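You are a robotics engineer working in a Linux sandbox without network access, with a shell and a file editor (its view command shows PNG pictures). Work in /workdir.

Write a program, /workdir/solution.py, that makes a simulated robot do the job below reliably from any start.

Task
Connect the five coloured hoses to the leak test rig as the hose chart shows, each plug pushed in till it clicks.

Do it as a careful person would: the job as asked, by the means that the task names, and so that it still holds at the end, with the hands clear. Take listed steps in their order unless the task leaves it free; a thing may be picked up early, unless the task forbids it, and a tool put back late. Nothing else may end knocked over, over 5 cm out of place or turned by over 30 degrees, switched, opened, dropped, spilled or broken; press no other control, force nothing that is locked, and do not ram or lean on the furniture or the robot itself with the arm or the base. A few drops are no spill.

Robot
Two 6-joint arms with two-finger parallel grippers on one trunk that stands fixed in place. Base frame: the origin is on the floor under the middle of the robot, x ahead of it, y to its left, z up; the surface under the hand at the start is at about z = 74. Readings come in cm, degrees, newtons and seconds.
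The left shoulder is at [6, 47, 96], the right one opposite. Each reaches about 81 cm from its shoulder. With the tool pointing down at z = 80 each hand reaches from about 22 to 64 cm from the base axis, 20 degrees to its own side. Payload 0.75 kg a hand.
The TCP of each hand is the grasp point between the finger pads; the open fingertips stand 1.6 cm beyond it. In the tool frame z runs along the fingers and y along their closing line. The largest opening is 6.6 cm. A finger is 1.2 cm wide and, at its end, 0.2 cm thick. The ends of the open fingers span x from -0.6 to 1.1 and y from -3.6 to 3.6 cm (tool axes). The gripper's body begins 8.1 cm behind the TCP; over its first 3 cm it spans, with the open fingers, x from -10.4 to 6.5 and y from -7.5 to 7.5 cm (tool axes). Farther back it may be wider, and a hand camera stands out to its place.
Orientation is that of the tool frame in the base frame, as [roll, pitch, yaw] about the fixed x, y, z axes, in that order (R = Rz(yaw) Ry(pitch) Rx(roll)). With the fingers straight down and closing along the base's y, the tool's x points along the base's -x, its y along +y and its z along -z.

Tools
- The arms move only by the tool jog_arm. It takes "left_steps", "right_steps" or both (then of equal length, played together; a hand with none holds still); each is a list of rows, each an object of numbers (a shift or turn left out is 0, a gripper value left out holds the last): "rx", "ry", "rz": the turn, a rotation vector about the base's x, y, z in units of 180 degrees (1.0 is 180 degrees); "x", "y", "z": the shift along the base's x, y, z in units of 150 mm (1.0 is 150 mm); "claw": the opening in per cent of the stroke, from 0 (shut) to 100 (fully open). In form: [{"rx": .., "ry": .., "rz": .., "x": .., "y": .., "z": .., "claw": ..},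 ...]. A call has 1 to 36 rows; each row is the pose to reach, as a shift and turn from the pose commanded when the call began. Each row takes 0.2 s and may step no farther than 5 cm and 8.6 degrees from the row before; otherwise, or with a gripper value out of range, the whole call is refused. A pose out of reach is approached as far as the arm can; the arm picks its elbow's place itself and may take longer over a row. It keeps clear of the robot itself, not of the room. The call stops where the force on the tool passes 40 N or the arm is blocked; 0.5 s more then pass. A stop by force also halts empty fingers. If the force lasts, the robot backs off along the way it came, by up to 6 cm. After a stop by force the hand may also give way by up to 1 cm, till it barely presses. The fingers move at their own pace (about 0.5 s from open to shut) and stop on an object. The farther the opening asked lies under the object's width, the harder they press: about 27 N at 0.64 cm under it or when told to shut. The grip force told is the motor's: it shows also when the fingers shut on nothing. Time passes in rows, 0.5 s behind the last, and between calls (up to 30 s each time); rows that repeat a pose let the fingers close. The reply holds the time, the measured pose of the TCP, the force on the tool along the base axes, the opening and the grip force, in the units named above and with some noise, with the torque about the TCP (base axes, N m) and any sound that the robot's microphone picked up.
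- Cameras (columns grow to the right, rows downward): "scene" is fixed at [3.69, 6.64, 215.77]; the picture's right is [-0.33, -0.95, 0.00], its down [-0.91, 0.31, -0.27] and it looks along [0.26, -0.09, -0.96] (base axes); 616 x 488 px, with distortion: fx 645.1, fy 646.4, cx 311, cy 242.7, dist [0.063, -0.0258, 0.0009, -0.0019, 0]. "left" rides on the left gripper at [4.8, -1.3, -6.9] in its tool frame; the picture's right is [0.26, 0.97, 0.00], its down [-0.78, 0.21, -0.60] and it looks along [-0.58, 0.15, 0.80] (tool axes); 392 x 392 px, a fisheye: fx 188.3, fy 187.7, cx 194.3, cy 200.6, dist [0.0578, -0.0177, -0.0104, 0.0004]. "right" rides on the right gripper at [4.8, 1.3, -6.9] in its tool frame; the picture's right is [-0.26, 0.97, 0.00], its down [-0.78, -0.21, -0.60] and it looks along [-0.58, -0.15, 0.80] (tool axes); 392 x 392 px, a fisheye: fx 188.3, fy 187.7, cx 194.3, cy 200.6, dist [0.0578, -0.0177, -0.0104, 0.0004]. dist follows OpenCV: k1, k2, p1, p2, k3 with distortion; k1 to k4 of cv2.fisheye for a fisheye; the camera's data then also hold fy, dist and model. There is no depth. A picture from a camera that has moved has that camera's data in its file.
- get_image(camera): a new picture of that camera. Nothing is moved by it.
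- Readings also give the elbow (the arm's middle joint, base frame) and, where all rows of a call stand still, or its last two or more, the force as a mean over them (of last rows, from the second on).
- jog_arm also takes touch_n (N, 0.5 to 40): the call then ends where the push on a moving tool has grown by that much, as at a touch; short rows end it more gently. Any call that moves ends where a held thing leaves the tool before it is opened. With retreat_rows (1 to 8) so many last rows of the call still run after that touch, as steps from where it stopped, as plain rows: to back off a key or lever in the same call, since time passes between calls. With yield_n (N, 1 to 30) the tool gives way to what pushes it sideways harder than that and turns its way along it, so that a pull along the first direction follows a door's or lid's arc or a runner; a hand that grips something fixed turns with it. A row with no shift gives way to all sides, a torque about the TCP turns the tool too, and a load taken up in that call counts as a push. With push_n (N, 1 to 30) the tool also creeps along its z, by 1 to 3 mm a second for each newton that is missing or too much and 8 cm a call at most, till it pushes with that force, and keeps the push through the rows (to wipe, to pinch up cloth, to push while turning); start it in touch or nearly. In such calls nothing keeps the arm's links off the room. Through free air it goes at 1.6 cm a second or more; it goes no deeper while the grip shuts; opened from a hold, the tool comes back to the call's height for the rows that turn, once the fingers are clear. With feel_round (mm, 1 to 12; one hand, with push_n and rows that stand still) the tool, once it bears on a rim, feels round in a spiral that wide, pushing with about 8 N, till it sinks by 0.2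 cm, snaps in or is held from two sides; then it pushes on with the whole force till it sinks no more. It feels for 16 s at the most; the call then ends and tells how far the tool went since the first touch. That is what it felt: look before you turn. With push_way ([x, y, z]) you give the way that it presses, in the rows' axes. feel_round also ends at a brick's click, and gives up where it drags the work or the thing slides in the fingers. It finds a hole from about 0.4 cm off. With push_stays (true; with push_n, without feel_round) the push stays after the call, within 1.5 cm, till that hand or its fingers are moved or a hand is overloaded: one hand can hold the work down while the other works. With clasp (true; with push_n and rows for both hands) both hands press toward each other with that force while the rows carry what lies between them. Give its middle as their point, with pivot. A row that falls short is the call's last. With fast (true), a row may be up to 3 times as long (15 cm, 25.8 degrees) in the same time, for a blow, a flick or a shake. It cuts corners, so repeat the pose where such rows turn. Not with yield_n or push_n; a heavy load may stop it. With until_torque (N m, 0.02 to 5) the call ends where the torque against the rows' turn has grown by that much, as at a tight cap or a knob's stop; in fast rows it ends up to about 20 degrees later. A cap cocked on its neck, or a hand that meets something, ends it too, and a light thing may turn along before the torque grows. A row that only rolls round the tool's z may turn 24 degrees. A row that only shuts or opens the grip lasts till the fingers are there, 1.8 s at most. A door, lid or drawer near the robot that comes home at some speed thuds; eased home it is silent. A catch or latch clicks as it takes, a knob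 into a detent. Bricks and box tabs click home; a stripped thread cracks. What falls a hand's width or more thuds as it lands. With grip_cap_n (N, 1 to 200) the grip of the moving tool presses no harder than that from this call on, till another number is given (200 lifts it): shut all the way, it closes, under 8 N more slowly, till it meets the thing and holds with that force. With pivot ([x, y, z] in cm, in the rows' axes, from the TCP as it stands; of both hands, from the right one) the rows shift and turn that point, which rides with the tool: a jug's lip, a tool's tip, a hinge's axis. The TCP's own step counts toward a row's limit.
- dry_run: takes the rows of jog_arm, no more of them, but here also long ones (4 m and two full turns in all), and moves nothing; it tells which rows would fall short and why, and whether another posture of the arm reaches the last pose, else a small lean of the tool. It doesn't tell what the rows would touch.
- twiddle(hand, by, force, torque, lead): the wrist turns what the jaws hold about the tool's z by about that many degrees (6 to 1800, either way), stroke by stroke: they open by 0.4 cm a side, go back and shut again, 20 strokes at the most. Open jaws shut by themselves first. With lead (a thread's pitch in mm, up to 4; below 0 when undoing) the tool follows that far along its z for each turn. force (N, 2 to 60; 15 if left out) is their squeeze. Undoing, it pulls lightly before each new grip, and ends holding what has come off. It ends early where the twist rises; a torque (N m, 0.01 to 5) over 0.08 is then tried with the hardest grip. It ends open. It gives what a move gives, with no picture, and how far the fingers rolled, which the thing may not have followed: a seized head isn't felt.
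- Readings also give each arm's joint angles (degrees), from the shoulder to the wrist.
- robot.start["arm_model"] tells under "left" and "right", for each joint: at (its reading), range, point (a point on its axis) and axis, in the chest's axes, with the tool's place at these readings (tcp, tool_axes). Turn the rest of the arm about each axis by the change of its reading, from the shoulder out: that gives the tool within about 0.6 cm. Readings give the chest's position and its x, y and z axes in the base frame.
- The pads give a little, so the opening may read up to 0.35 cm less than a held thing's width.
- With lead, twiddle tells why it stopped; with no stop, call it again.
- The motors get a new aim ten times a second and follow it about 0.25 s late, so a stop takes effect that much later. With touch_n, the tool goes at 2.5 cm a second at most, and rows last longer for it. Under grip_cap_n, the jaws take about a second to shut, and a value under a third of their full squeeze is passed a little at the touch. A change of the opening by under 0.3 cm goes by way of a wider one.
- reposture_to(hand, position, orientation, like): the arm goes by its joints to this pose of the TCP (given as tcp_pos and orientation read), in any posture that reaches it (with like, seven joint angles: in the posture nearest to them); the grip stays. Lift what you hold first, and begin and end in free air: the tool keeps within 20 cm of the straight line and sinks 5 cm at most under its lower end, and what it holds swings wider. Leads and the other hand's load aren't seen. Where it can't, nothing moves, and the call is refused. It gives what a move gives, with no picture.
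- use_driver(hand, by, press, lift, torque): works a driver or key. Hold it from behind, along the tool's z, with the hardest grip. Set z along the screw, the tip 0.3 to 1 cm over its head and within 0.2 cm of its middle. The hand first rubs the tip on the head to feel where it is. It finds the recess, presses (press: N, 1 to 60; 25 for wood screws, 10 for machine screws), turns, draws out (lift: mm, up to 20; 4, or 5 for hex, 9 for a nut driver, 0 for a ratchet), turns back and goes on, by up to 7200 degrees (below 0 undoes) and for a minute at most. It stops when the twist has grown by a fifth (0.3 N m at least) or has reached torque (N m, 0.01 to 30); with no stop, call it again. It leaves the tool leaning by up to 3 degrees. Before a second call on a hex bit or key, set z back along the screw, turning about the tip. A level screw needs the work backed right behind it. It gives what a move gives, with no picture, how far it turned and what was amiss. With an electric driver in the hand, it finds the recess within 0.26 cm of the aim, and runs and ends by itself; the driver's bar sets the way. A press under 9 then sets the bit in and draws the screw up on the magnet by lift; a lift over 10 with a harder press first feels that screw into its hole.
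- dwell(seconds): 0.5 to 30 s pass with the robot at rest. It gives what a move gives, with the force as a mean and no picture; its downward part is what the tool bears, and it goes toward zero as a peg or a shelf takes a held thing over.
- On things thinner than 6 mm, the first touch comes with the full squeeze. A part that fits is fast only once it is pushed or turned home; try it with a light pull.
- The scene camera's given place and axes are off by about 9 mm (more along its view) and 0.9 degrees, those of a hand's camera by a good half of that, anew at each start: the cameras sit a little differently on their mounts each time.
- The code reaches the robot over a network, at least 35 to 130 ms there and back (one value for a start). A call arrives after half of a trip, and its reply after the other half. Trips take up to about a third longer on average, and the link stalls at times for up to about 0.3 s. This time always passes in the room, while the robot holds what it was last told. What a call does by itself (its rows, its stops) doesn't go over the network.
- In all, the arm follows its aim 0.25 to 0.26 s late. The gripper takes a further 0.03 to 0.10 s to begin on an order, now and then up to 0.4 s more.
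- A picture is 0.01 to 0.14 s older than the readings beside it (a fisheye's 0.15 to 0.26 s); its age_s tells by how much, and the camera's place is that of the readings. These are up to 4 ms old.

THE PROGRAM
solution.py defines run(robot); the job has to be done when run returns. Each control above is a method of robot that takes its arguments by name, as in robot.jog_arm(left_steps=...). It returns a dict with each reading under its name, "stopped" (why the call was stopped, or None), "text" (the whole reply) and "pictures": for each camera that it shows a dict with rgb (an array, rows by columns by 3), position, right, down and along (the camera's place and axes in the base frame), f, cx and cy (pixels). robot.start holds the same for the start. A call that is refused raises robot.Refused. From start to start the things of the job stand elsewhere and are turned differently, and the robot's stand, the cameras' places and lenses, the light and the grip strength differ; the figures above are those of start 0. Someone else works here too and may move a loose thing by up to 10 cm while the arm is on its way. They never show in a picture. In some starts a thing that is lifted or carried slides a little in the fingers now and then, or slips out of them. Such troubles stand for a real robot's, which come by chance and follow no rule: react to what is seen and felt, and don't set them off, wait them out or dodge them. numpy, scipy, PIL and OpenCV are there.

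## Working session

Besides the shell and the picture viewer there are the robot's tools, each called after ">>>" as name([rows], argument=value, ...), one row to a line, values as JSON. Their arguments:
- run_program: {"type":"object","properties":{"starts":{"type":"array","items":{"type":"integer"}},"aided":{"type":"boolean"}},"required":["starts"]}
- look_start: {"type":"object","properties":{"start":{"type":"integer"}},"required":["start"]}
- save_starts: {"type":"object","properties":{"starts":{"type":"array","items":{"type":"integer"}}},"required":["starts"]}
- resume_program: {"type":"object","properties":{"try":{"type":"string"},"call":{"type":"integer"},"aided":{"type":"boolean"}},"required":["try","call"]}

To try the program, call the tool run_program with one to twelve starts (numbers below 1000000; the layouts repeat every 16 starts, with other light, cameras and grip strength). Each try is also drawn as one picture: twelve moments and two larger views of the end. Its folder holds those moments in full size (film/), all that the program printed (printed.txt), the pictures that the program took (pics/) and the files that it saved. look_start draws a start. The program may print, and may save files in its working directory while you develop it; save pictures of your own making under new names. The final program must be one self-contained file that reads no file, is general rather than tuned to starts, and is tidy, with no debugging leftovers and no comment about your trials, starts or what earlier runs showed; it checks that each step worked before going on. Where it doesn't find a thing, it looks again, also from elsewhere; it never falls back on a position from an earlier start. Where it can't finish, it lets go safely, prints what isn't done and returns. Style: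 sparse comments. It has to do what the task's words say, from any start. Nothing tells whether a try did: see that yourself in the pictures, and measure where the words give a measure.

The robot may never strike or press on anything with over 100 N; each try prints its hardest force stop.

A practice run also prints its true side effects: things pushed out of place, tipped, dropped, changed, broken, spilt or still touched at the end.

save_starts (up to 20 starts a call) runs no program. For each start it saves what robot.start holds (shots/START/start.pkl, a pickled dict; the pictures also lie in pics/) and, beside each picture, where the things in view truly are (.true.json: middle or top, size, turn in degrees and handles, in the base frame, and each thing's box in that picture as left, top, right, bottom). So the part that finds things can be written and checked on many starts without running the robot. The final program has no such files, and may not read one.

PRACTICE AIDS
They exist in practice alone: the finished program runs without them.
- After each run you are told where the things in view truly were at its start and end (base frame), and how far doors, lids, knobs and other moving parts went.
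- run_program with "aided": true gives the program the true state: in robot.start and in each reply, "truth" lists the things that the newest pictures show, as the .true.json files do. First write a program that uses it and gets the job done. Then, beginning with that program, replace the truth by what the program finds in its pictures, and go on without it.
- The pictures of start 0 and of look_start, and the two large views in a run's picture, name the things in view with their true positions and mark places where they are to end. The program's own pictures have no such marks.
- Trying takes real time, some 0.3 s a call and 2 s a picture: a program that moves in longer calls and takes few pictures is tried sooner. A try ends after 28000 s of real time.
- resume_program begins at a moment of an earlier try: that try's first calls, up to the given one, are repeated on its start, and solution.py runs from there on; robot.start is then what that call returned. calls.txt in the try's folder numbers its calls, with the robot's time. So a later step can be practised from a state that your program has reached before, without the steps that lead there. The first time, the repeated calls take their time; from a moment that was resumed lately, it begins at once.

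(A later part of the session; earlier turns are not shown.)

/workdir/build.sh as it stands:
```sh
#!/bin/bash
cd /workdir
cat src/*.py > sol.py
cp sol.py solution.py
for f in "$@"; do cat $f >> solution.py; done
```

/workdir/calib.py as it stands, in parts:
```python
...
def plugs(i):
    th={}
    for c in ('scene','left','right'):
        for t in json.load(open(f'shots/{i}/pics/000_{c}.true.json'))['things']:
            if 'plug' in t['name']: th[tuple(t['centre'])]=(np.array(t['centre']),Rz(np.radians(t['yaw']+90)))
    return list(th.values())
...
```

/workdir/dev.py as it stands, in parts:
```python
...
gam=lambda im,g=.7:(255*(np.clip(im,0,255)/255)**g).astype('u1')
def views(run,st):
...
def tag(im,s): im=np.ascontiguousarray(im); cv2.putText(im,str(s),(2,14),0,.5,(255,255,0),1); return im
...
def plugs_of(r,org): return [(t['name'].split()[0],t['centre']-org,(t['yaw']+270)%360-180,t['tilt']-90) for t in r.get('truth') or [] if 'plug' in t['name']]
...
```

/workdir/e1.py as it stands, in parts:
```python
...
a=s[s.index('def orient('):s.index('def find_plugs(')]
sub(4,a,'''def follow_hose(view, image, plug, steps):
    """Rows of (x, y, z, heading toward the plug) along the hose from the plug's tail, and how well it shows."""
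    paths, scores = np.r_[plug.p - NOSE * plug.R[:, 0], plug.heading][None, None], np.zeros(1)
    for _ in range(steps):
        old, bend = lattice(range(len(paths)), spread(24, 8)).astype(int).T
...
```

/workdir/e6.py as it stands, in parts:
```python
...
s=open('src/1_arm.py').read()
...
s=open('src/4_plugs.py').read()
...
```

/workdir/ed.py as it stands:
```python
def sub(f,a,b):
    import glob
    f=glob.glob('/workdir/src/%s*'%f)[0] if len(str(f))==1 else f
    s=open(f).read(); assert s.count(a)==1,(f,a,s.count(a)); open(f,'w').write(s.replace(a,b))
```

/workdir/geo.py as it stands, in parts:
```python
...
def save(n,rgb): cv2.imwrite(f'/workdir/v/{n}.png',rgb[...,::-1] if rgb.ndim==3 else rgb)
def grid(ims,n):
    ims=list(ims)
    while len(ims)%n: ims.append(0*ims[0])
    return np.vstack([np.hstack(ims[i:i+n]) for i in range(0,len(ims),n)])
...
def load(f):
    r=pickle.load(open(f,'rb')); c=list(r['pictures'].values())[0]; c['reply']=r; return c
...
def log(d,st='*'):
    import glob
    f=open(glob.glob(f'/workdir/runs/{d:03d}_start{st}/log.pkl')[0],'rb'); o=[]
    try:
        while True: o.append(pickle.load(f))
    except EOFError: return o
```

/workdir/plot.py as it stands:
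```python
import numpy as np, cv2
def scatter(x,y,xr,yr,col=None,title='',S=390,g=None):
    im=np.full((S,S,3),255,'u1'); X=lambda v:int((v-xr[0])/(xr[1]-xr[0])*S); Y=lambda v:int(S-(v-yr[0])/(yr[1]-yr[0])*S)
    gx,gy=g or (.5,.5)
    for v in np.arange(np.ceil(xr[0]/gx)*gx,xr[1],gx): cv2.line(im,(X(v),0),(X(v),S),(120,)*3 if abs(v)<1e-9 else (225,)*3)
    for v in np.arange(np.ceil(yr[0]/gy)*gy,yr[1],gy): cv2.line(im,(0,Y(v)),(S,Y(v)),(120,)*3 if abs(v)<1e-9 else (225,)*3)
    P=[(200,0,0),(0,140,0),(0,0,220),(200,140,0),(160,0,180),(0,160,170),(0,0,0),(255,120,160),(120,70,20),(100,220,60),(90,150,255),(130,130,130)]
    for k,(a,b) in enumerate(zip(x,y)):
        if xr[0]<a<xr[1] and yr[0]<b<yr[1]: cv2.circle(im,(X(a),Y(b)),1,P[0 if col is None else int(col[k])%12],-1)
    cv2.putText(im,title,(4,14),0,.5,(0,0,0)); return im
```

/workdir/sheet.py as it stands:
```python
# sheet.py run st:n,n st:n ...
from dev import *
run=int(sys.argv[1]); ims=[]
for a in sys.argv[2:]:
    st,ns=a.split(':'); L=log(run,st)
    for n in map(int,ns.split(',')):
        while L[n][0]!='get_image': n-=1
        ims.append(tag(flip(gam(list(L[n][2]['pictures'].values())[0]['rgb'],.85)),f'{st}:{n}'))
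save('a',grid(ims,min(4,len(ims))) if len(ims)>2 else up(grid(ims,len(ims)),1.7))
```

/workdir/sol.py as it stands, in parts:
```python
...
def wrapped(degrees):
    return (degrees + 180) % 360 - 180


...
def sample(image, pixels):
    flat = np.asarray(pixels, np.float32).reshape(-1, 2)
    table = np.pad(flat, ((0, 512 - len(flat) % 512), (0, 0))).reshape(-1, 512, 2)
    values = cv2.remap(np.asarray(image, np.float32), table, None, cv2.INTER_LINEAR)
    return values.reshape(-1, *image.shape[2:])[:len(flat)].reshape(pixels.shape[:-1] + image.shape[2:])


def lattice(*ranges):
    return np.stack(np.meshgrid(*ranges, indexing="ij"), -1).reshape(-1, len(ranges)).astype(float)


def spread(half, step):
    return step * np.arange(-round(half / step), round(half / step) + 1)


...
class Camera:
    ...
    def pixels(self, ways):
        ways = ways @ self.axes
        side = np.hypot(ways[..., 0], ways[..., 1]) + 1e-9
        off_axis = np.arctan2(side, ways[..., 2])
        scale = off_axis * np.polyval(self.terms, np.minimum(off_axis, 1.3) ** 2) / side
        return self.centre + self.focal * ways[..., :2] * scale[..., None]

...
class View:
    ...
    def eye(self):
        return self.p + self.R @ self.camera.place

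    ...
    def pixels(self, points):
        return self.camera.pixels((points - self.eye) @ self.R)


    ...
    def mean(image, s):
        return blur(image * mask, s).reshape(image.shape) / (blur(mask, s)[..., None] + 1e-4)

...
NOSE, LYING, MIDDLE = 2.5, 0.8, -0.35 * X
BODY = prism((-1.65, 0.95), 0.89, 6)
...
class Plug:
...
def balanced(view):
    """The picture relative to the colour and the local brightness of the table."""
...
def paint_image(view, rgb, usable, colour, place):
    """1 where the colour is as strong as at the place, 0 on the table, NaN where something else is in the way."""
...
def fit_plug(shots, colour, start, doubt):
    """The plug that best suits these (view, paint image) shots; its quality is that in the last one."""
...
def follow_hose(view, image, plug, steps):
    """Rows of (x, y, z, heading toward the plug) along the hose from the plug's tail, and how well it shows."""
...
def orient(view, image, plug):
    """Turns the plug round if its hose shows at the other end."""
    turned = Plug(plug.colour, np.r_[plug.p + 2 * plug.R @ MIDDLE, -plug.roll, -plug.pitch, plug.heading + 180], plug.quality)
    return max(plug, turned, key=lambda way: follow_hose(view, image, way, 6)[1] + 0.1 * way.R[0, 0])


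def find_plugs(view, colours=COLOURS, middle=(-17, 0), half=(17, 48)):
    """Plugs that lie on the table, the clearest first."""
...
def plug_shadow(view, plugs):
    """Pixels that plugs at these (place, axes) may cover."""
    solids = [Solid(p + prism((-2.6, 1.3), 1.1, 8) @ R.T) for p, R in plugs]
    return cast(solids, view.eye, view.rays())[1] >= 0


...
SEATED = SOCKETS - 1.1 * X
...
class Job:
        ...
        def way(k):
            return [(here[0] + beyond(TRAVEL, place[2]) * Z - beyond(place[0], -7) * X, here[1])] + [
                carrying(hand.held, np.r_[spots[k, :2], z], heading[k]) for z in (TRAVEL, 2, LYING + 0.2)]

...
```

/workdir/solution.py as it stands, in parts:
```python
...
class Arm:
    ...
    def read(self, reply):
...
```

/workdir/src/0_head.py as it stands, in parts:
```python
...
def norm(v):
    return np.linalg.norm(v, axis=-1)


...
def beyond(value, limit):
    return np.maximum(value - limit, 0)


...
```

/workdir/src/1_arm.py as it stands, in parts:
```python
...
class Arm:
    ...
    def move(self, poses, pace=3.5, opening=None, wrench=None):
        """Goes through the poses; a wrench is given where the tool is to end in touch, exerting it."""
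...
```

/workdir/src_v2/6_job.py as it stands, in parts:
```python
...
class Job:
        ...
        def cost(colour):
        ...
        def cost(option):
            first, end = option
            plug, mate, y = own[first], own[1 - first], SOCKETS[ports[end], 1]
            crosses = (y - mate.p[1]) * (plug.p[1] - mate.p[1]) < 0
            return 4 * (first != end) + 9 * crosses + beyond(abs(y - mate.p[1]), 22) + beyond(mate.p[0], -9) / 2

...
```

View /workdir/v/a.png

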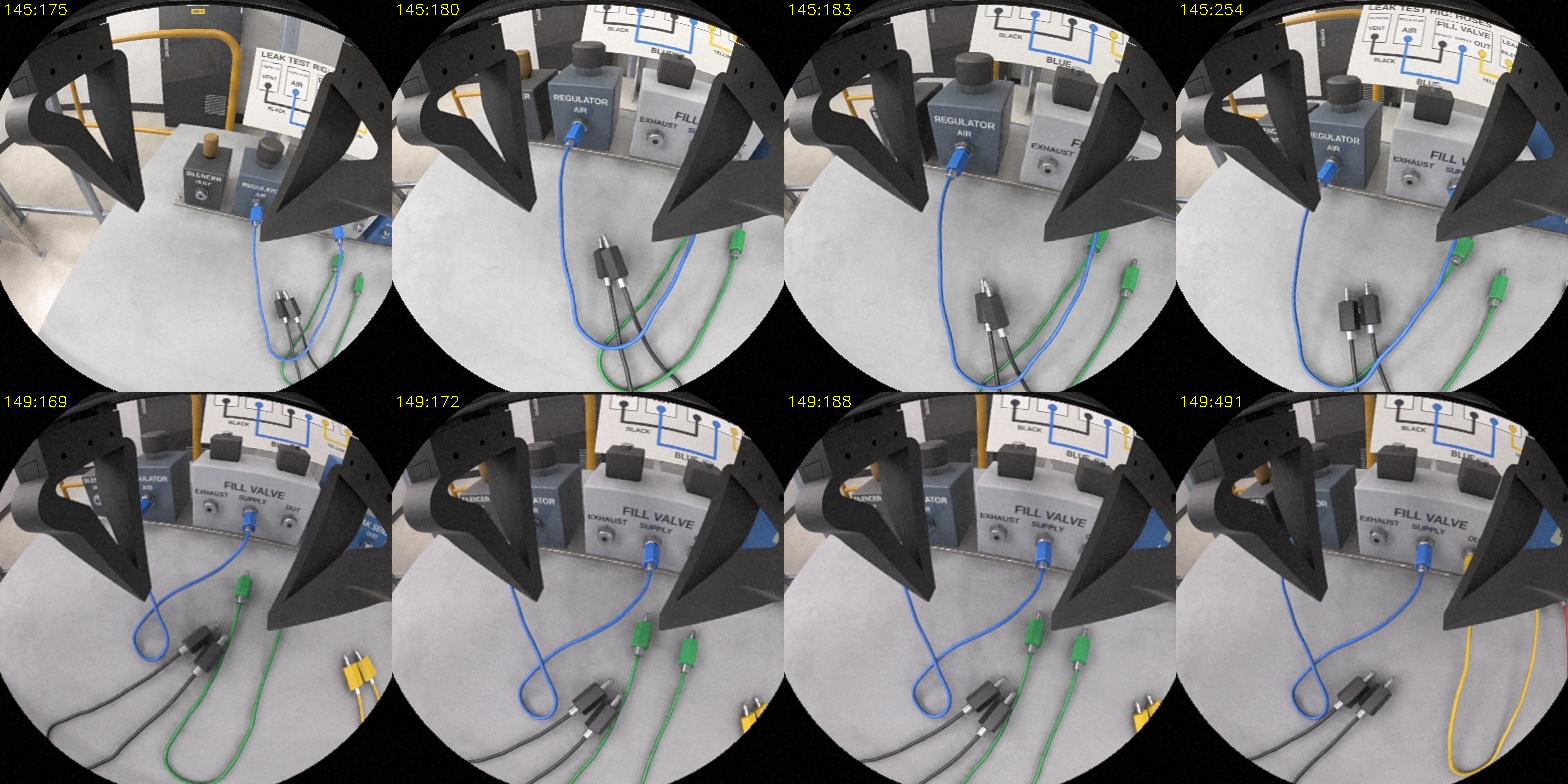

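```bash
cd /workdir && python sheet.py 19 145:530,557,579,601 149:510,532,575,595,616,636,656 157:542; for s in 145 149 157; do grep -E "plan_tug|> tug" runs/019_start$s/trace.txt | cut -c1-200; done
```

```text
 199   < plan_tug (inf, None, 0)
 215   < plan_tug (inf, None, 0)
 254   < plan_tug (inf, None, 0)
 530   < plan_tug (3.56, G[3.4, 35.0, -130.1, 0.0, -0.3, 180.0, 0.3, -0.8], 5.50)
 530   > tug (left, black[-15.99  14.97   0.93] h65 p1 r3 q0.84, V0.81, G[3.4, 35.0, -130.1, 0.0, -0.3, 180.0, 0.3, -0.8], 5.50)
 557   < plan_tug (3.13, G[3.0, 25.0, -110.6, 0.0, -0.3, 180.0, 0.3, 0.0], 5.50)
 557   > tug (left, black[-17.37  11.12   0.9 ] h69 p-0 r2 q0.89, V0.82, G[3.0, 25.0, -110.6, 0.0, -0.3, 180.0, 0.3, 0.0], 5.50)
 579   < plan_tug (2.61, G[3.4, 15.0, -92.4, 0.0, -0.3, 180.0, 0.3, 0.0], 3.70)
 579   > tug (left, black[-22.48   8.98   0.95] h73 p0 r-7 q0.84, V0.82, G[3.4, 15.0, -92.4, 0.0, -0.3, 180.0, 0.3, 0.0], 3.70)
 601   < plan_tug (2.48, G[3.0, 20.0, -108.9, 0.0, -0.3, 180.0, 0.3, 0.0], 3.70)
 601   > tug (left, black[-22.65   7.3    0.85] h71 p0 r1 q0.93, V0.83, G[3.0, 20.0, -108.9, 0.0, -0.3, 180.0, 0.3, 0.0], 3.70)
 623   < plan_tug (3.84, G[3.4, 20.0, -94.7, 0.0, -0.3, 180.0, 0.3, 0.0], 3.70)
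 188   < plan_tug (inf, None, 0)
 212   < plan_tug (6.98, G[3.9, 8.0, -163.2, 0.0, -0.3, 180.0, 0.3, 0.0], 3.70)
 249   < plan_tug (inf, None, 0)
 491   < plan_tug (inf, None, 0)
 510   < plan_tug (5.13, G[2.4, 8.0, -16.4, 0.0, -1.0, 0.0, 0.3, 0.0], 3.70)
 510   > tug (left, black[-14.57  11.29   0.83] h-16 p2 r-7 q0.56, V0.80, G[2.4, 8.0, -16.4, 0.0, -1.0, 0.0, 0.3, 0.0], 3.70)
 532   < plan_tug (4.07, G[2.4, 15.0, -24.8, 0.0, -0.3, 0.0, 0.3, 0.0], 7.30)
 532   > tug (left, black[-15.52  13.41   1.06] h-17 p0 r0 q0.84, V0.80, G[2.4, 15.0, -24.8, 0.0, -0.3, 0.0, 0.3, 0.0], 7.30)
 556   < plan_tug (inf, None, 0)
 575   < plan_tug (3.30, G[3.0, 30.0, -18.1, 0.0, -0.3, 0.0, 0.3, 0.0], 3.70)
 575   > tug (left, black[-18.09   9.89   0.99] h-18 p-0 r6 q0.89, V0.85, G[3.0, 30.0, -18.1, 0.0, -0.3, 0.0, 0.3, 0.0], 3.70)
 595   < plan_tug (2.91, G[3.4, 0.0, -35.0, 0.0, -0.3, 0.0, 0.3, 0.0], 3.70)
 595   > tug (left, black[-22.     8.81   1.01] h-20 p0 r0 q0.85, V0.83, G[3.4, 0.0, -35.0, 0.0, -0.3, 0.0, 0.3, 0.0], 3.70)
 616   < plan_tug (4.25, G[3.0, 20.0, -17.4, 0.0, -0.3, 0.0, 0.3, 0.0], 3.70)
 616   > tug (left, black[-18.54  13.71   0.98] h-25 p-1 r6 q0.77, V0.81, G[3.0, 20.0, -17.4, 0.0, -0.3, 0.0, 0.3, 0.0], 3.70)
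 636   < plan_tug (2.99, G[3.0, 8.0, -14.7, 0.0, -0.3, 0.0, 0.3, 0.0], 3.70)
 636   > tug (left, black[-22.31  14.83   0.94] h-15 p0 r-3 q0.88, V0.80, G[3.0, 8.0, -14.7, 0.0, -0.3, 0.0, 0.3, 0.0], 3.70)
 656   < plan_tug (3.53, G[3.0, 15.0, 1.2, 0.0, -0.3, 0.0, 0.3, 0.0], 3.70)
 387   < plan_tug (3.25, G[3.4, 15.0, 46.0, 0.0, 0.3, 0.0, 0.3, 0.0], 3.70)
 542   < plan_tug (3.64, G[3.0, 15.0, -17.0, 0.0, -0.3, 0.0, 0.3, 0.8], 14.50)
 542   > tug (right, green[ -1.89 -15.21   0.75] h-57 p-1 r0 q0.72, V0.71, G[3.0, 15.0, -17.0, 0.0, -0.3, 0.0, 0.3, 0.8], 14.50)
 561   < plan_tug (4.63, G[3.0, 20.0, -17.5, 0.0, -0.3, 0.0, 0.3, 0.0], 14.50)
 561   > tug (right, green[ -1.89 -15.56   0.82] h-57 p0 r-16 q0.78, V0.70, G[3.0, 20.0, -17.5, 0.0, -0.3, 0.0, 0.3, 0.0], 14.50)
 580   < plan_tug (5.39, G[3.4, 20.0, -27.5, 0.0, -0.3, 0.0, 0.3, 0.0], 14.50)
 580   > tug (right, green[ -1.9  -15.69   0.77] h-60 p-0 r-2 q0.69, V0.71, G[3.4, 20.0, -27.5, 0.0, -0.3, 0.0, 0.3, 0.0], 14.50)
 599   < plan_tug (6.36, G[3.4, 8.0, 133.0, 0.0, -1.0, 180.0, 0.3, 0.0], 14.50)
 599   > tug (right, green[ -2.08 -15.54   0.79] h-56 p-1 r-3 q0.78, V0.70, G[3.4, 8.0, 133.0, 0.0, -1.0, 180.0, 0.3, 0.0], 14.50)
 680   < plan_tug (4.29, G[3.0, 35.0, -35.7, 0.0, -0.3, 0.0, 0.3, -1.2], 5.50)
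```

View /workdir/v/a.png

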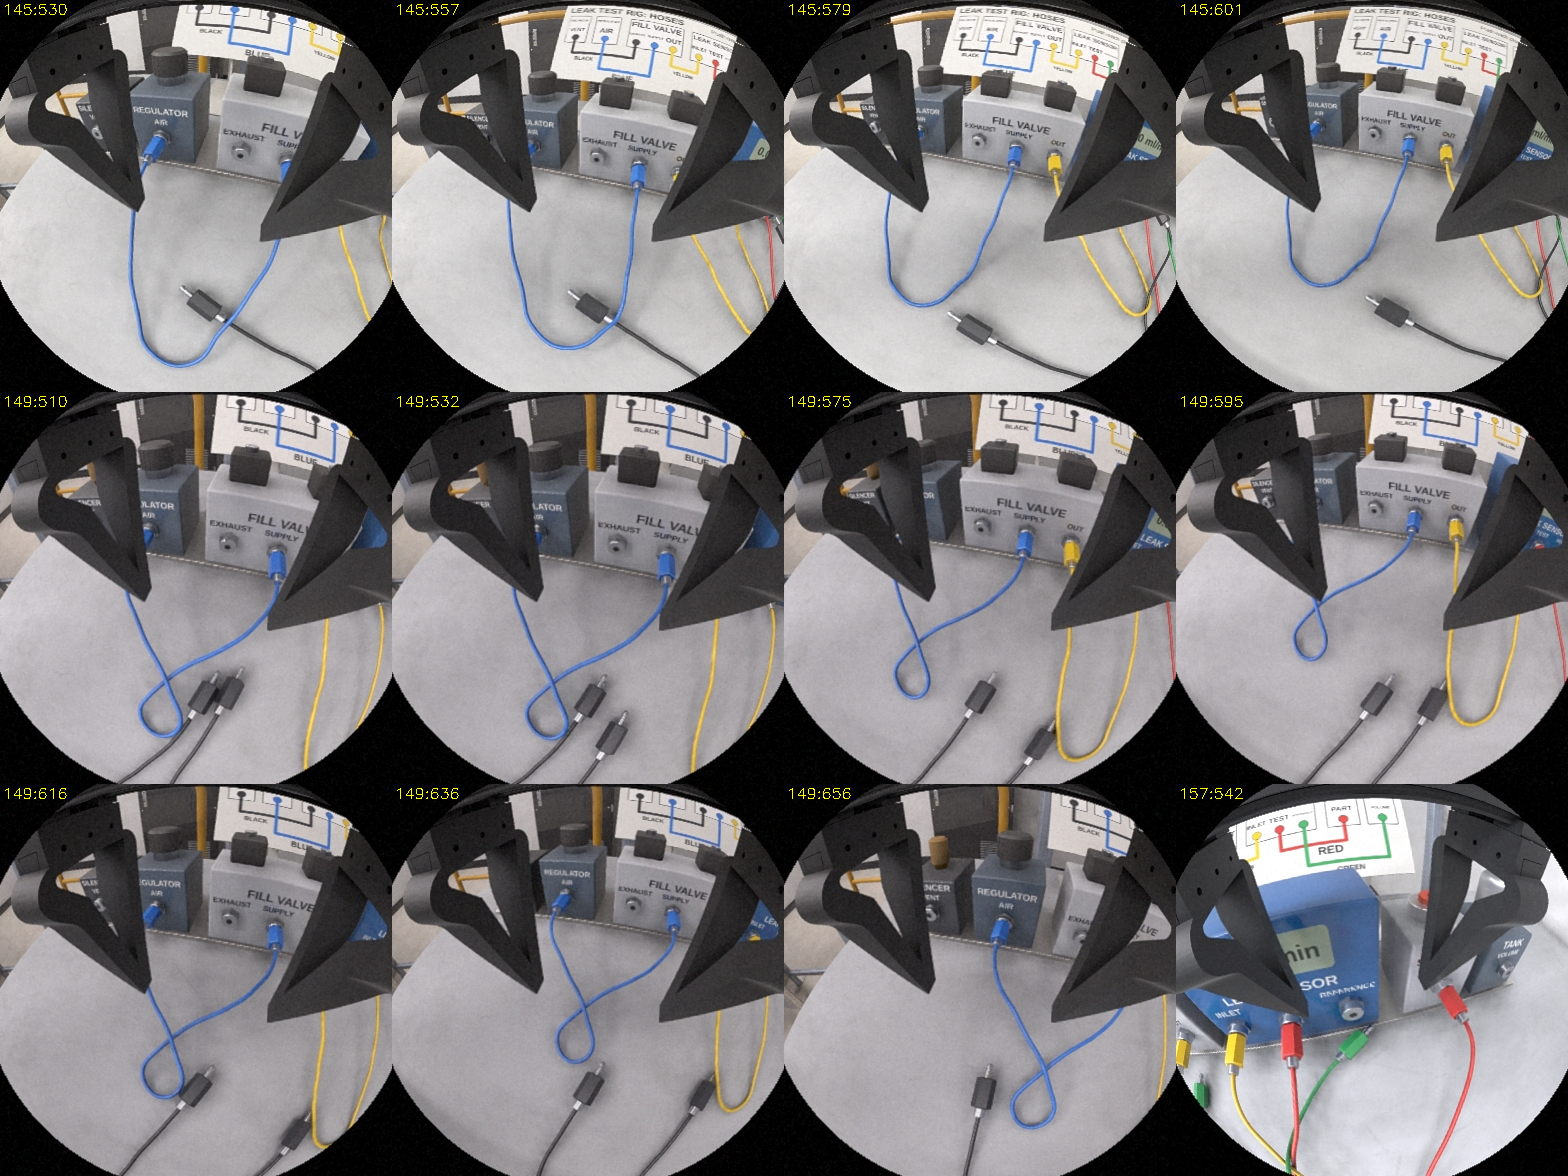

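```bash
cd /workdir && cat dev.py; cat t30.py t33.py t34.py; df -h /workdir | tail -1; free -g | head -2
```

```text
from sol import *
import geo, pickle, time, types, glob, sys
from geo import save, grid, up, log
np.set_printoptions(precision=2,suppress=True,linewidth=190)
def pose(r,h): return np.array(r[h+'_tcp_pos']),Rotation.from_euler('xyz',r[h+'_orientation'],degrees=True).as_matrix()
def fake(r,h): p,R=pose(r,h); return types.SimpleNamespace(p=p,R=R)
def shots(L,h):
    o=[]; last=L[0][2]
    for i,(n,kw,r) in enumerate(L):
        if n!='get_image': last=r
        if h in (r.get('pictures') or {}): o.append(types.SimpleNamespace(i=i,rgb=r['pictures'][h]['rgb'],op=last[h+'_opening'],p=pose(last,h)[0],R=pose(last,h)[1],truth=r.get('truth'),last=last))
    return o
def camera(L,h):
    c=Camera(L[0][2]['pictures'][h],fake(L[0][2],h)); c.calibrate([(s.rgb,s.op) for s in shots(L,h)[:2]]); return c
def outline(rgb,m,col=(255,0,255)):
    o=np.array(rgb,'u1'); o[grow(m,1)&~m]=col; return o
flip=lambda im:np.ascontiguousarray(im[::-1,::-1])
gam=lambda im,g=.7:(255*(np.clip(im,0,255)/255)**g).astype('u1')
def views(run,st):
    L=log(run,st); f=open(glob.glob(f'/workdir/runs/{run:03d}_start{st}/views.pkl')[0],'rb'); o={}; C={}
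    while True:
        try: n,h,p,R,m,org,place,args=pickle.load(f)
        except EOFError: return L,o
        if h not in C: C[h]=Camera(L[0][2]['pictures'][h],fake(L[0][2],h)); C[h].place=place
        v=View(C[h],L[n][2]['pictures'][h]['rgb'],L[n-1][2][h+'_opening'],p,R); v.h=h; v.n=n; v.match=m; v.args=args; v.op=L[n-1][2][h+'_opening']; v.last=L[n-1][2]; v.key=(run,st,n)
        v.org=np.array([min((52,57),key=lambda x:abs(x-org[0])) if min(abs(org[0]-52),abs(org[0]-57))<1 else round(org[0]),5*round(org[1]/5),74.]); v.org0=org
        v.truth=[(t['name'].split()[0],t['centre']-v.org,(t['yaw']+270)%360-180,t['tilt']-90) for t in L[n][2].get('truth') or [] if 'plug' in t['name']]; o[n]=v
def trace(run,st): return open(glob.glob(f'/workdir/runs/{run:03d}_start{st}/trace.txt')[0]).read().split('\n')
def tag(im,s): im=np.ascontiguousarray(im); cv2.putText(im,str(s),(2,14),0,.5,(255,255,0),1); return im
def origin(run,st):
    f=open(glob.glob(f'/workdir/runs/{run:03d}_start{st}/views.pkl')[0],'rb'); org=pickle.load(f)[5]
    return np.array([min((52,57),key=lambda x:abs(x-org[0])) if min(abs(org[0]-52),abs(org[0]-57))<1 else round(org[0]),5*round(org[1]/5),74.])
def plugs_of(r,org): return [(t['name'].split()[0],t['centre']-org,(t['yaw']+270)%360-180,t['tilt']-90) for t in r.get('truth') or [] if 'plug' in t['name']]
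def topview(vs,x0=-36,x1=0,y0=-46,y1=46,s=8,z=.5):
    xs,ys=np.arange(x1,x0,-1/s),np.arange(y1,y0,-1/s); P=lattice(xs,ys,[z]).reshape(len(xs),len(ys),3); best=np.full(P.shape[:2],1e9); o=np.zeros(P.shape,'f4')
    for v in vs:
        px=v.pixels(P).astype('f4'); d=norm(P-v.eye)+100*(sample(v.free,px)<.5); m=d<best; best[m]=d[m]; o[m]=cv2.remap(v.rgb,px,None,cv2.INTER_CUBIC)[m]
    return np.clip(o,0,255).astype('u1')
from dev import *
T=[]
for st in (0,1,2,6,9,13):
    L,V=views(11,st); seen=[]
    for n,v in V.items():
        if v.op>6 and v.R[0,2]<.4:
            if st==13: v.truth=[(c,p+X,h,t) for c,p,h,t in v.truth]
            sig=np.r_[v.p,sum(t[1] for t in v.truth)]
            if any(norm(sig-s)<2 for s in seen): continue
            seen.append(sig); v.filled=[k for k in range(10) if any(norm(t[1]-SEATED[k])<.7 for t in v.truth)]
            v.usable=v.free&~plug_shadow(v,[(SEATED[k],np.eye(3)) for k in v.filled]); v.rgb=v.rgb.astype('u1'); v.last=None; T.append(v)
print(len(T),sum(v.p[2]>18 for v in T)); pickle.dump(T,open('T.pkl','wb'))
from dev import *
import sol, inspect, multiprocessing as mp
src=inspect.getsource(find_plugs).replace('scores.max() > 0.4','scores.max() > 0.27').replace('plug.quality > 0.45','plug.quality > 0.27'); exec(src,sol.__dict__)
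T=pickle.load(open('T.pkl','rb'))
def f(k): v=T[k]; v.rgb=v.rgb.astype('f4'); return sol.find_plugs(v,v.usable)
t0=time.time(); cv2.setNumThreads(1)
with mp.Pool(2) as P: R=P.map(f,range(len(T)))
pickle.dump(R,open('R2.pkl','wb')); print(time.time()-t0)
from dev import *
from plot import *
T=pickle.load(open('T.pkl','rb')); R=pickle.load(open('R2.pkl','rb')); F=[]; FN=[]; K=[]
def crop(v,p,s,pl=None):
    P=lattice(p[0]-spread(4,1/16),p[1]-spread(4,1/16),[.8]).reshape(129,129,3); im=gam(sample(v.rgb,v.pixels(P)),.8)
    return tag(im,s)
for v,P in zip(T,R):
    tr=[t for t in v.truth if t[1][2]<2.5]; rgb=balanced(v)
    for p in P:
        ok=any(t[0]==p.colour and norm(t[1]-p.p)<1.3 and abs(wrapped(2*(t[2]-p.heading)))<50 for t in tr); near=any(t[0]==p.colour and norm(t[1]-p.p)<2.2 for t in tr)
        im=paint_image(v,rgb,v.usable,p.colour,p.p); own=np.where(np.isnan(im),np.nan,painted(rgb,p.colour))
        px=v.pixels(p.p+(np.concatenate([prism(np.linspace(-1.4,.7,5),r,6) for r in(.3,.65)]))@p.R.T); s=sample(own,px)
        F.append((ok+2*(near and not ok),p.quality,np.nan_to_num(s,nan=1).mean(),np.isnan(s).mean(),follow_hose(v,im,p,6)[1],norm((p.p-v.eye)[:2])/v.eye[2],p.colour=='black')); K.append((v,p))
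    for t in tr:
        if sample(v.usable,v.pixels(t[1]+BODY)).mean()>.9 and norm((t[1]-v.eye)[:2])<1.0*v.eye[2] and not any(p.colour==t[0] and norm(t[1]-p.p)<2 for p in P): FN.append((v,t))
F=np.array(F,float); print(np.bincount(F[:,0].astype(int)),len(FN)); j=np.random.rand(len(F))*.015
ims=[scatter(F[:,1],F[:,k]+j,(.2,1.05),r,F[:,0],n,387,(.1,.1)) for k,r,n in((2,(.3,1.05),'fill'),(3,(-.05,1.05),'nan'),(4,(-.1,1),'hose'),(5,(0,2.5),'off'))]
fp=sorted([k for k in range(len(F)) if F[k,0]==0],key=lambda k:-F[k,1])[:48:2]; tp=sorted([k for k in range(len(F)) if F[k,0]==1 and F[k,1]<.45],key=lambda k:F[k,1]); tp=tp[::1+len(tp)//24]; bad=[k for k in range(len(F)) if F[k,0]==2 and F[k,1]>.45]; bad=bad[::1+len(bad)//12]
save('a',np.vstack([grid([crop(K[k][0],K[k][1].p,'%s%.2f %.1f'%(K[k][1].colour[:3],F[k,1],F[k,5])) for k in ks],12) for ks in(fp,tp,bad)]+[grid([crop(v,t[1],'%d:%d'%v.key[1:]) for v,t in FN[::1+len(FN)//12]],12)]))
for q in(.33,.4,.45,.5,.55): print(q,np.bincount(F[F[:,1]>q,0].astype(int)))
/dev/vda        252G  9.0G   73G  12% /
               total        used        free      shared  buff/cache   available
Mem:               3           0           3           0           0           3
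```

```bash
cd /workdir && cat > t53.py <<'EOF'
from dev import *
T=[]
for run,sts in ((18,(128,129,130,131,132,134,135,137,138,140,143)),(19,(142,144,145,146,147,148,149,151,152,155,157,159))):
  for st in sts:
    L,V=views(run,st); seen=[]
    for n,v in V.items():
        if v.op>6 and v.R[0,2]<.4 and v.truth and n>10:
            lo=[t for t in v.truth if t[1][2]<2.5]
            if not lo: continue
            v.touch=any(a[0]==b[0] and norm(a[1]-b[1])<2.6 and norm((a[1]-v.eye)[:2])<v.eye[2]*.8 for a,b in itertools.combinations(lo,2))
            sig=np.r_[v.p,sum(t[1] for t in v.truth)]
            if any(norm(sig-s)<2 for s in seen) or (not v.touch and n%5): continue
            seen.append(sig); v.filled=[k for k in range(10) if any(norm(t[1]-SEATED[k])<.7 for t in v.truth)]
            v.usable=v.free&~plug_shadow(v,[(SEATED[k],np.eye(3)) for k in v.filled]); v.rgb=v.rgb.astype('u1'); v.last=None; T.append(v)
    del L,V
print(len(T),sum(v.p[2]>18 for v in T),sum(v.touch for v in T),sorted({v.key[1] for v in T if v.touch})); pickle.dump(T,open('T2.pkl','wb'))
EOF
python t53.py; for r in 13 14 15; do python - <<EOF
from dev import *
for d in sorted(glob.glob('runs/0${r}_start*')):
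    st=int(d.split('start')[1]); L=log($r,st); o=set()
    for n,(_,_,r) in enumerate(L):
        lo=[t for t in plugs_of(r,np.array([0,0,74.])) if t[1][2]<2.5]
        o|={a[0] for a,b in itertools.combinations(lo,2) if a[0]==b[0] and norm(a[1]-b[1])<2.4}
    if o: print($r,st,o)
EOF
done
```

```text
383 228 157 [128, 129, 131, 132, 134, 135, 137, 142, 145, 146, 147, 149, 151, 152, 159]
14 104 {'green'}
14 97 {'green'}
```

```bash
cd /workdir && cat > t54.py <<'EOF'
# detect on T2.pkl -> D_<name>.pkl
from dev import *
import sol, multiprocessing as mp
T=pickle.load(open('T2.pkl','rb'))
def f(k):
    import copy
    v=copy.copy(T[k]); v.rgb=v.rgb.astype('f4'); P=sol.find_plugs(v); rgb=balanced(v)
    for p in P: p.hs=follow_hose(v,paint_image(v,rgb,v.usable,p.colour,p.p),p,6)[1]
    return P
if len(sys.argv)<3:
    t0=time.time(); cv2.setNumThreads(1)
    with mp.Pool(2) as P: R=P.map(f,range(len(T)))
    pickle.dump(R,open('D_%s.pkl'%sys.argv[1],'wb')); print(time.time()-t0)
R=pickle.load(open('D_%s.pkl'%sys.argv[1],'rb')); F=[]; FN=[0,0]; K=[]
for v,P in zip(T,R):
    tr=[t for t in v.truth if t[1][2]<2.5]
    for p in P:
        own=[t for t in tr if t[0]==p.colour]
        c=0 if any(norm(t[1]-p.p)<1.0 and abs(wrapped(t[2]-p.heading))<22 for t in own) else 1 if any(norm(t[1]-p.p)<1.5 and abs(wrapped(t[2]-p.heading))>155 for t in own) else 2 if any(norm(t[1]-p.p)<2.2 for t in own) else 3
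        tch=sum(norm(t[1]-p.p)<2.8 for t in own)>1
        F.append((c,p.quality,p.hs,tch)); K.append((v,p))
    for t in tr:
        if sample(v.usable,v.pixels(t[1]+BODY)).mean()>.9 and norm((t[1]-v.eye)[:2])<1.0*v.eye[2] and not any(p.colour==t[0] and norm(t[1]-p.p)<1.0 and abs(wrapped(t[2]-p.heading))<22 for p in P): FN[int(sum(u[0]==t[0] and norm(u[1]-t[1])<2.6 for u in tr)>1)]+=1
F=np.array(F,float)
for t in (0,1):
    for q in (.33,.5): print('touch',t,'q',q,'ok/rev/cross/fp',np.bincount(F[(F[:,3]==t)&(F[:,1]>q),0].astype(int),minlength=4),'missed',FN[t])
from plot import *
def crop(v,p,s):
    P=lattice(p.p[0]-spread(4,1/16),p.p[1]-spread(4,1/16),[.8]).reshape(129,129,3); im=gam(sample(v.rgb,v.pixels(P)),.8); im=tag(im,s)
    cv2.arrowedLine(im,(64,64),(int(64-30*p.R[1,0]),int(64-30*p.R[0,0])),(255,0,255),1); return im
bad=[k for k in range(len(F)) if F[k,0] in(1,2) and F[k,1]>.4]; bad=bad[::1+len(bad)//36]
top=np.hstack([scatter(F[F[:,3]==t,1],F[F[:,3]==t,2],(.2,1.05),(-.2,1),F[F[:,3]==t,0],'hose',774,(.1,.1)) for t in (0,1)])
save('a',np.vstack([top,grid([crop(K[k][0],K[k][1],'%.2f %.2f'%(F[k,1],F[k,2])) for k in bad],12)]))
EOF
python t54.py old
```

```text
196.75666737556458
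touch 0 q 0.33 ok/rev/cross/fp [1228    5   30  114] missed 35
touch 0 q 0.5 ok/rev/cross/fp [1142    5   17    6] missed 35
touch 1 q 0.33 ok/rev/cross/fp [181   0  50   0] missed 153
touch 1 q 0.5 ok/rev/cross/fp [138   0  25   0] missed 153
```

View /workdir/v/a.png

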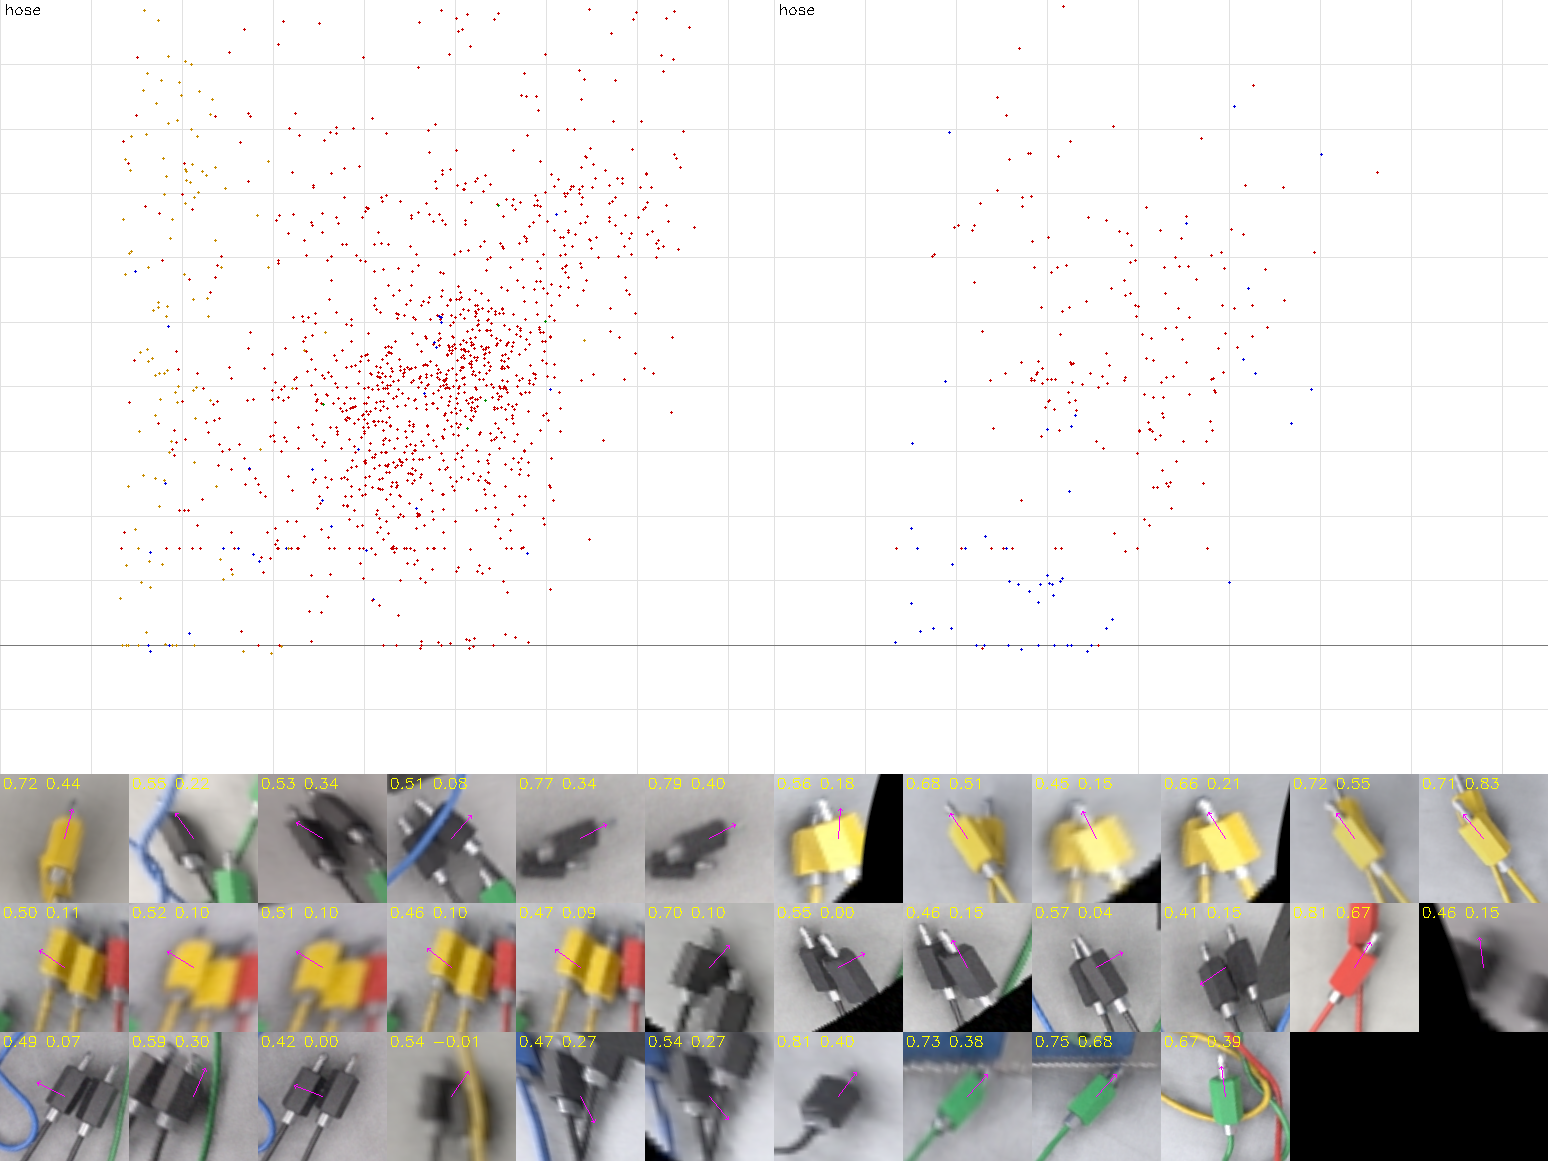

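```bash
cd /workdir && cp -r src src_v7 && cat > e14.py <<'EOF'
from ed import sub
sub(4,'''    """Turns the plug round if its hose shows at the other end."""
    turned = Plug(plug.colour, np.r_[plug.p + 2 * plug.R @ MIDDLE, -plug.roll, -plug.pitch, plug.heading + 180], plug.quality)
    return max(plug, turned, key=lambda way: follow_hose(view, image, way, 6)[1] + 0.1 * way.R[0, 0])
''','''    """Turns the plug round if its hose shows at the other end; it counts for less if none shows."""
    turned = Plug(plug.colour, np.r_[plug.p + 2 * plug.R @ MIDDLE, -plug.roll, -plug.pitch, plug.heading + 180], 0)
    shown = {way: follow_hose(view, image, way, 6)[1] for way in (plug, turned)}
    best = max(shown, key=lambda way: shown[way] + 0.1 * way.R[0, 0])
    return Plug(plug.colour, best.pose, plug.quality - 0.7 * beyond(0.22, shown[best]))
''')
sub(4,'''                if scores.max() > 0.27:
                    plug = fit_plug([(view, image)], colour, poses[scores.argmax()], [2, 2, 0.15, 15, 3, 40])
                    plugs.append(orient(view, image, plug))
''','''                for pose in leading(poses, scores, [1.2, 1.2, 1, 1, 1, 45], 4):
                    plugs.append(orient(view, image, fit_plug([(view, image)], colour, pose, [2, 2, 0.15, 15, 3, 40])))
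''')
sub(4,'''def find_plugs(view''','''def leading(poses, scores, apart, most):
    """The best few poses that differ from one another; two plugs that touch also look like one that lies across."""
    rivals = np.flatnonzero(scores > max(0.27, 0.75 * scores.max()))
    for _ in range(most):
        if len(rivals):
            best = poses[rivals[scores[rivals].argmax()]]
            rivals = rivals[norm(wrapped(2 * (poses[rivals] - best)) / apart) > 2]
            yield best


def find_plugs(view''')
sub(6,'''        hand.move((p, R), (p + pulls[cost.argmin()] + 0.4 * Z, R), pace=1.5)
''','''        hand.move((p, R), (p + pulls[cost.argmin()] + 0.4 * Z, R), pace=1.5)
        self.fumbles[plug.colour] //= 2
''')
EOF
python e14.py; ./build.sh trace.py; python t54.py new
```

```text
236.72340059280396
touch 0 q 0.33 ok/rev/cross/fp [1231    7   32  115] missed 32
touch 0 q 0.5 ok/rev/cross/fp [1133    5   16    5] missed 32
touch 1 q 0.33 ok/rev/cross/fp [231   0  41   0] missed 106
touch 1 q 0.5 ok/rev/cross/fp [147   0  12   0] missed 106
```

View /workdir/v/a.png

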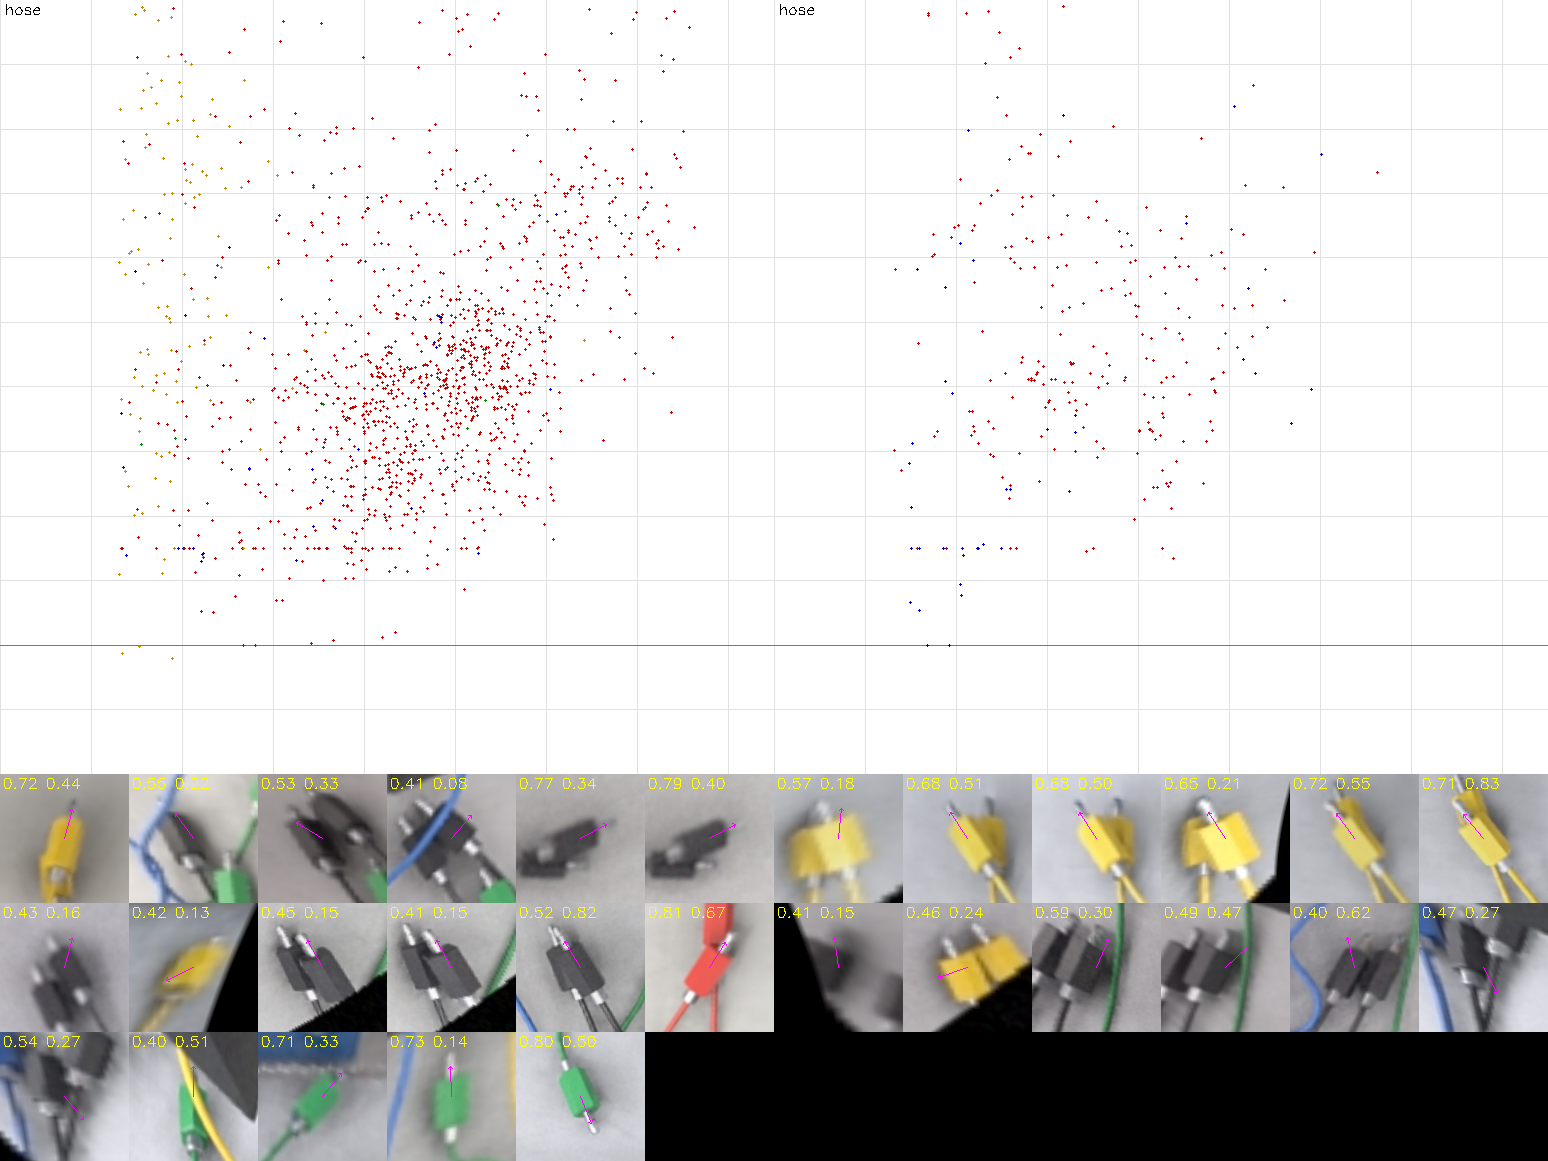

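```bash
cd /workdir; ./build.sh; (python -m pyflakes solution.py || true) 2>&1 | head; awk '{ if (length($0)>128) print FILENAME": "FNR": "length($0) }' solution.py; python - <<'EOF'
import ast,collections,re
s=open('solution.py').read(); t=ast.parse(s)
names=collections.Counter(re.findall(r'[A-Za-z_]\w*',s))
defs={n.name for n in ast.walk(t) if isinstance(n,(ast.FunctionDef,ast.ClassDef))}|{n.id for n in ast.walk(t) if isinstance(n,ast.Name) and isinstance(n.ctx,ast.Store)}|{n.attr for n in ast.walk(t) if isinstance(n,ast.Attribute) and isinstance(n.ctx,ast.Store)}
print('once',[d for d in defs if names[d]<2])
for f in ast.walk(t):
    if isinstance(f,ast.FunctionDef):
        st={n.id for n in ast.walk(f) if isinstance(n,ast.Name) and isinstance(n.ctx,ast.Store)}|{a.arg for a in f.args.args}
        ld={n.id for n in ast.walk(f) if isinstance(n,ast.Name) and isinstance(n.ctx,ast.Load)}
        u=st-ld-{'_','self'}
        if u: print(f.name,u)
print(re.findall(r'#.*',s))
EOF
timeout 500 python mock.py
```

```text
python3.13: No module named pyflakes
once ['run']
['# ---------------------------------------------------------------- arm', '# ---------------------------------------------------------------- pictures and shapes', '# Finger points as (tool x, distance outward from the pad, tool z).', '# ---------------------------------------------------------------- rig', "# The rig's frame: x = 0 in the front of its boxes, y = 0 in their middle, z = 0 on the table.", '# ---------------------------------------------------------------- plugs', "# A plug's frame: x toward its nose; ferrule from -2.5, six-sided body from -1.7 to 1.1, nose to 2.5.", '# ---------------------------------------------------------------- chart', '# ----------------------------------------------------------------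 hand', '# ---------------------------------------------------------------- job', '# ports that have clicked since a latch last popped, with the gap that each may show']
overview 10 cpu 3.5 sim 3.8
blue
[-10.12  30.93   0.79  -4.33   0.09  23.65] 3
connect None cpu 25.4 sim 38.4
[-18.43  14.93  12.99] [-17.09 -33.02  21.27]
connect None cpu 30.1 sim 42.0
plantug (np.float64(0.333333333333335), <sol.Grasp object at 0x7f9a3f75d6d0>, 3.7) cpu 0.5 sim 0.0
[-12.27  35.82   0.79   0.55  -0.21  23.08] [-15.68  34.37   1.66]
tug Failed('the blue hose was not gripped well') cpu 3.3 sim 11.0
check <sol.View object at 0x7f9a3ed018b0> cpu 9.6 sim 27.5
burd True cpu 11.6 sim 3.7
rec None cpu 0.0 sim 3.4
search Failed('a red plug was not found') cpu 62.1 sim 39.7
```

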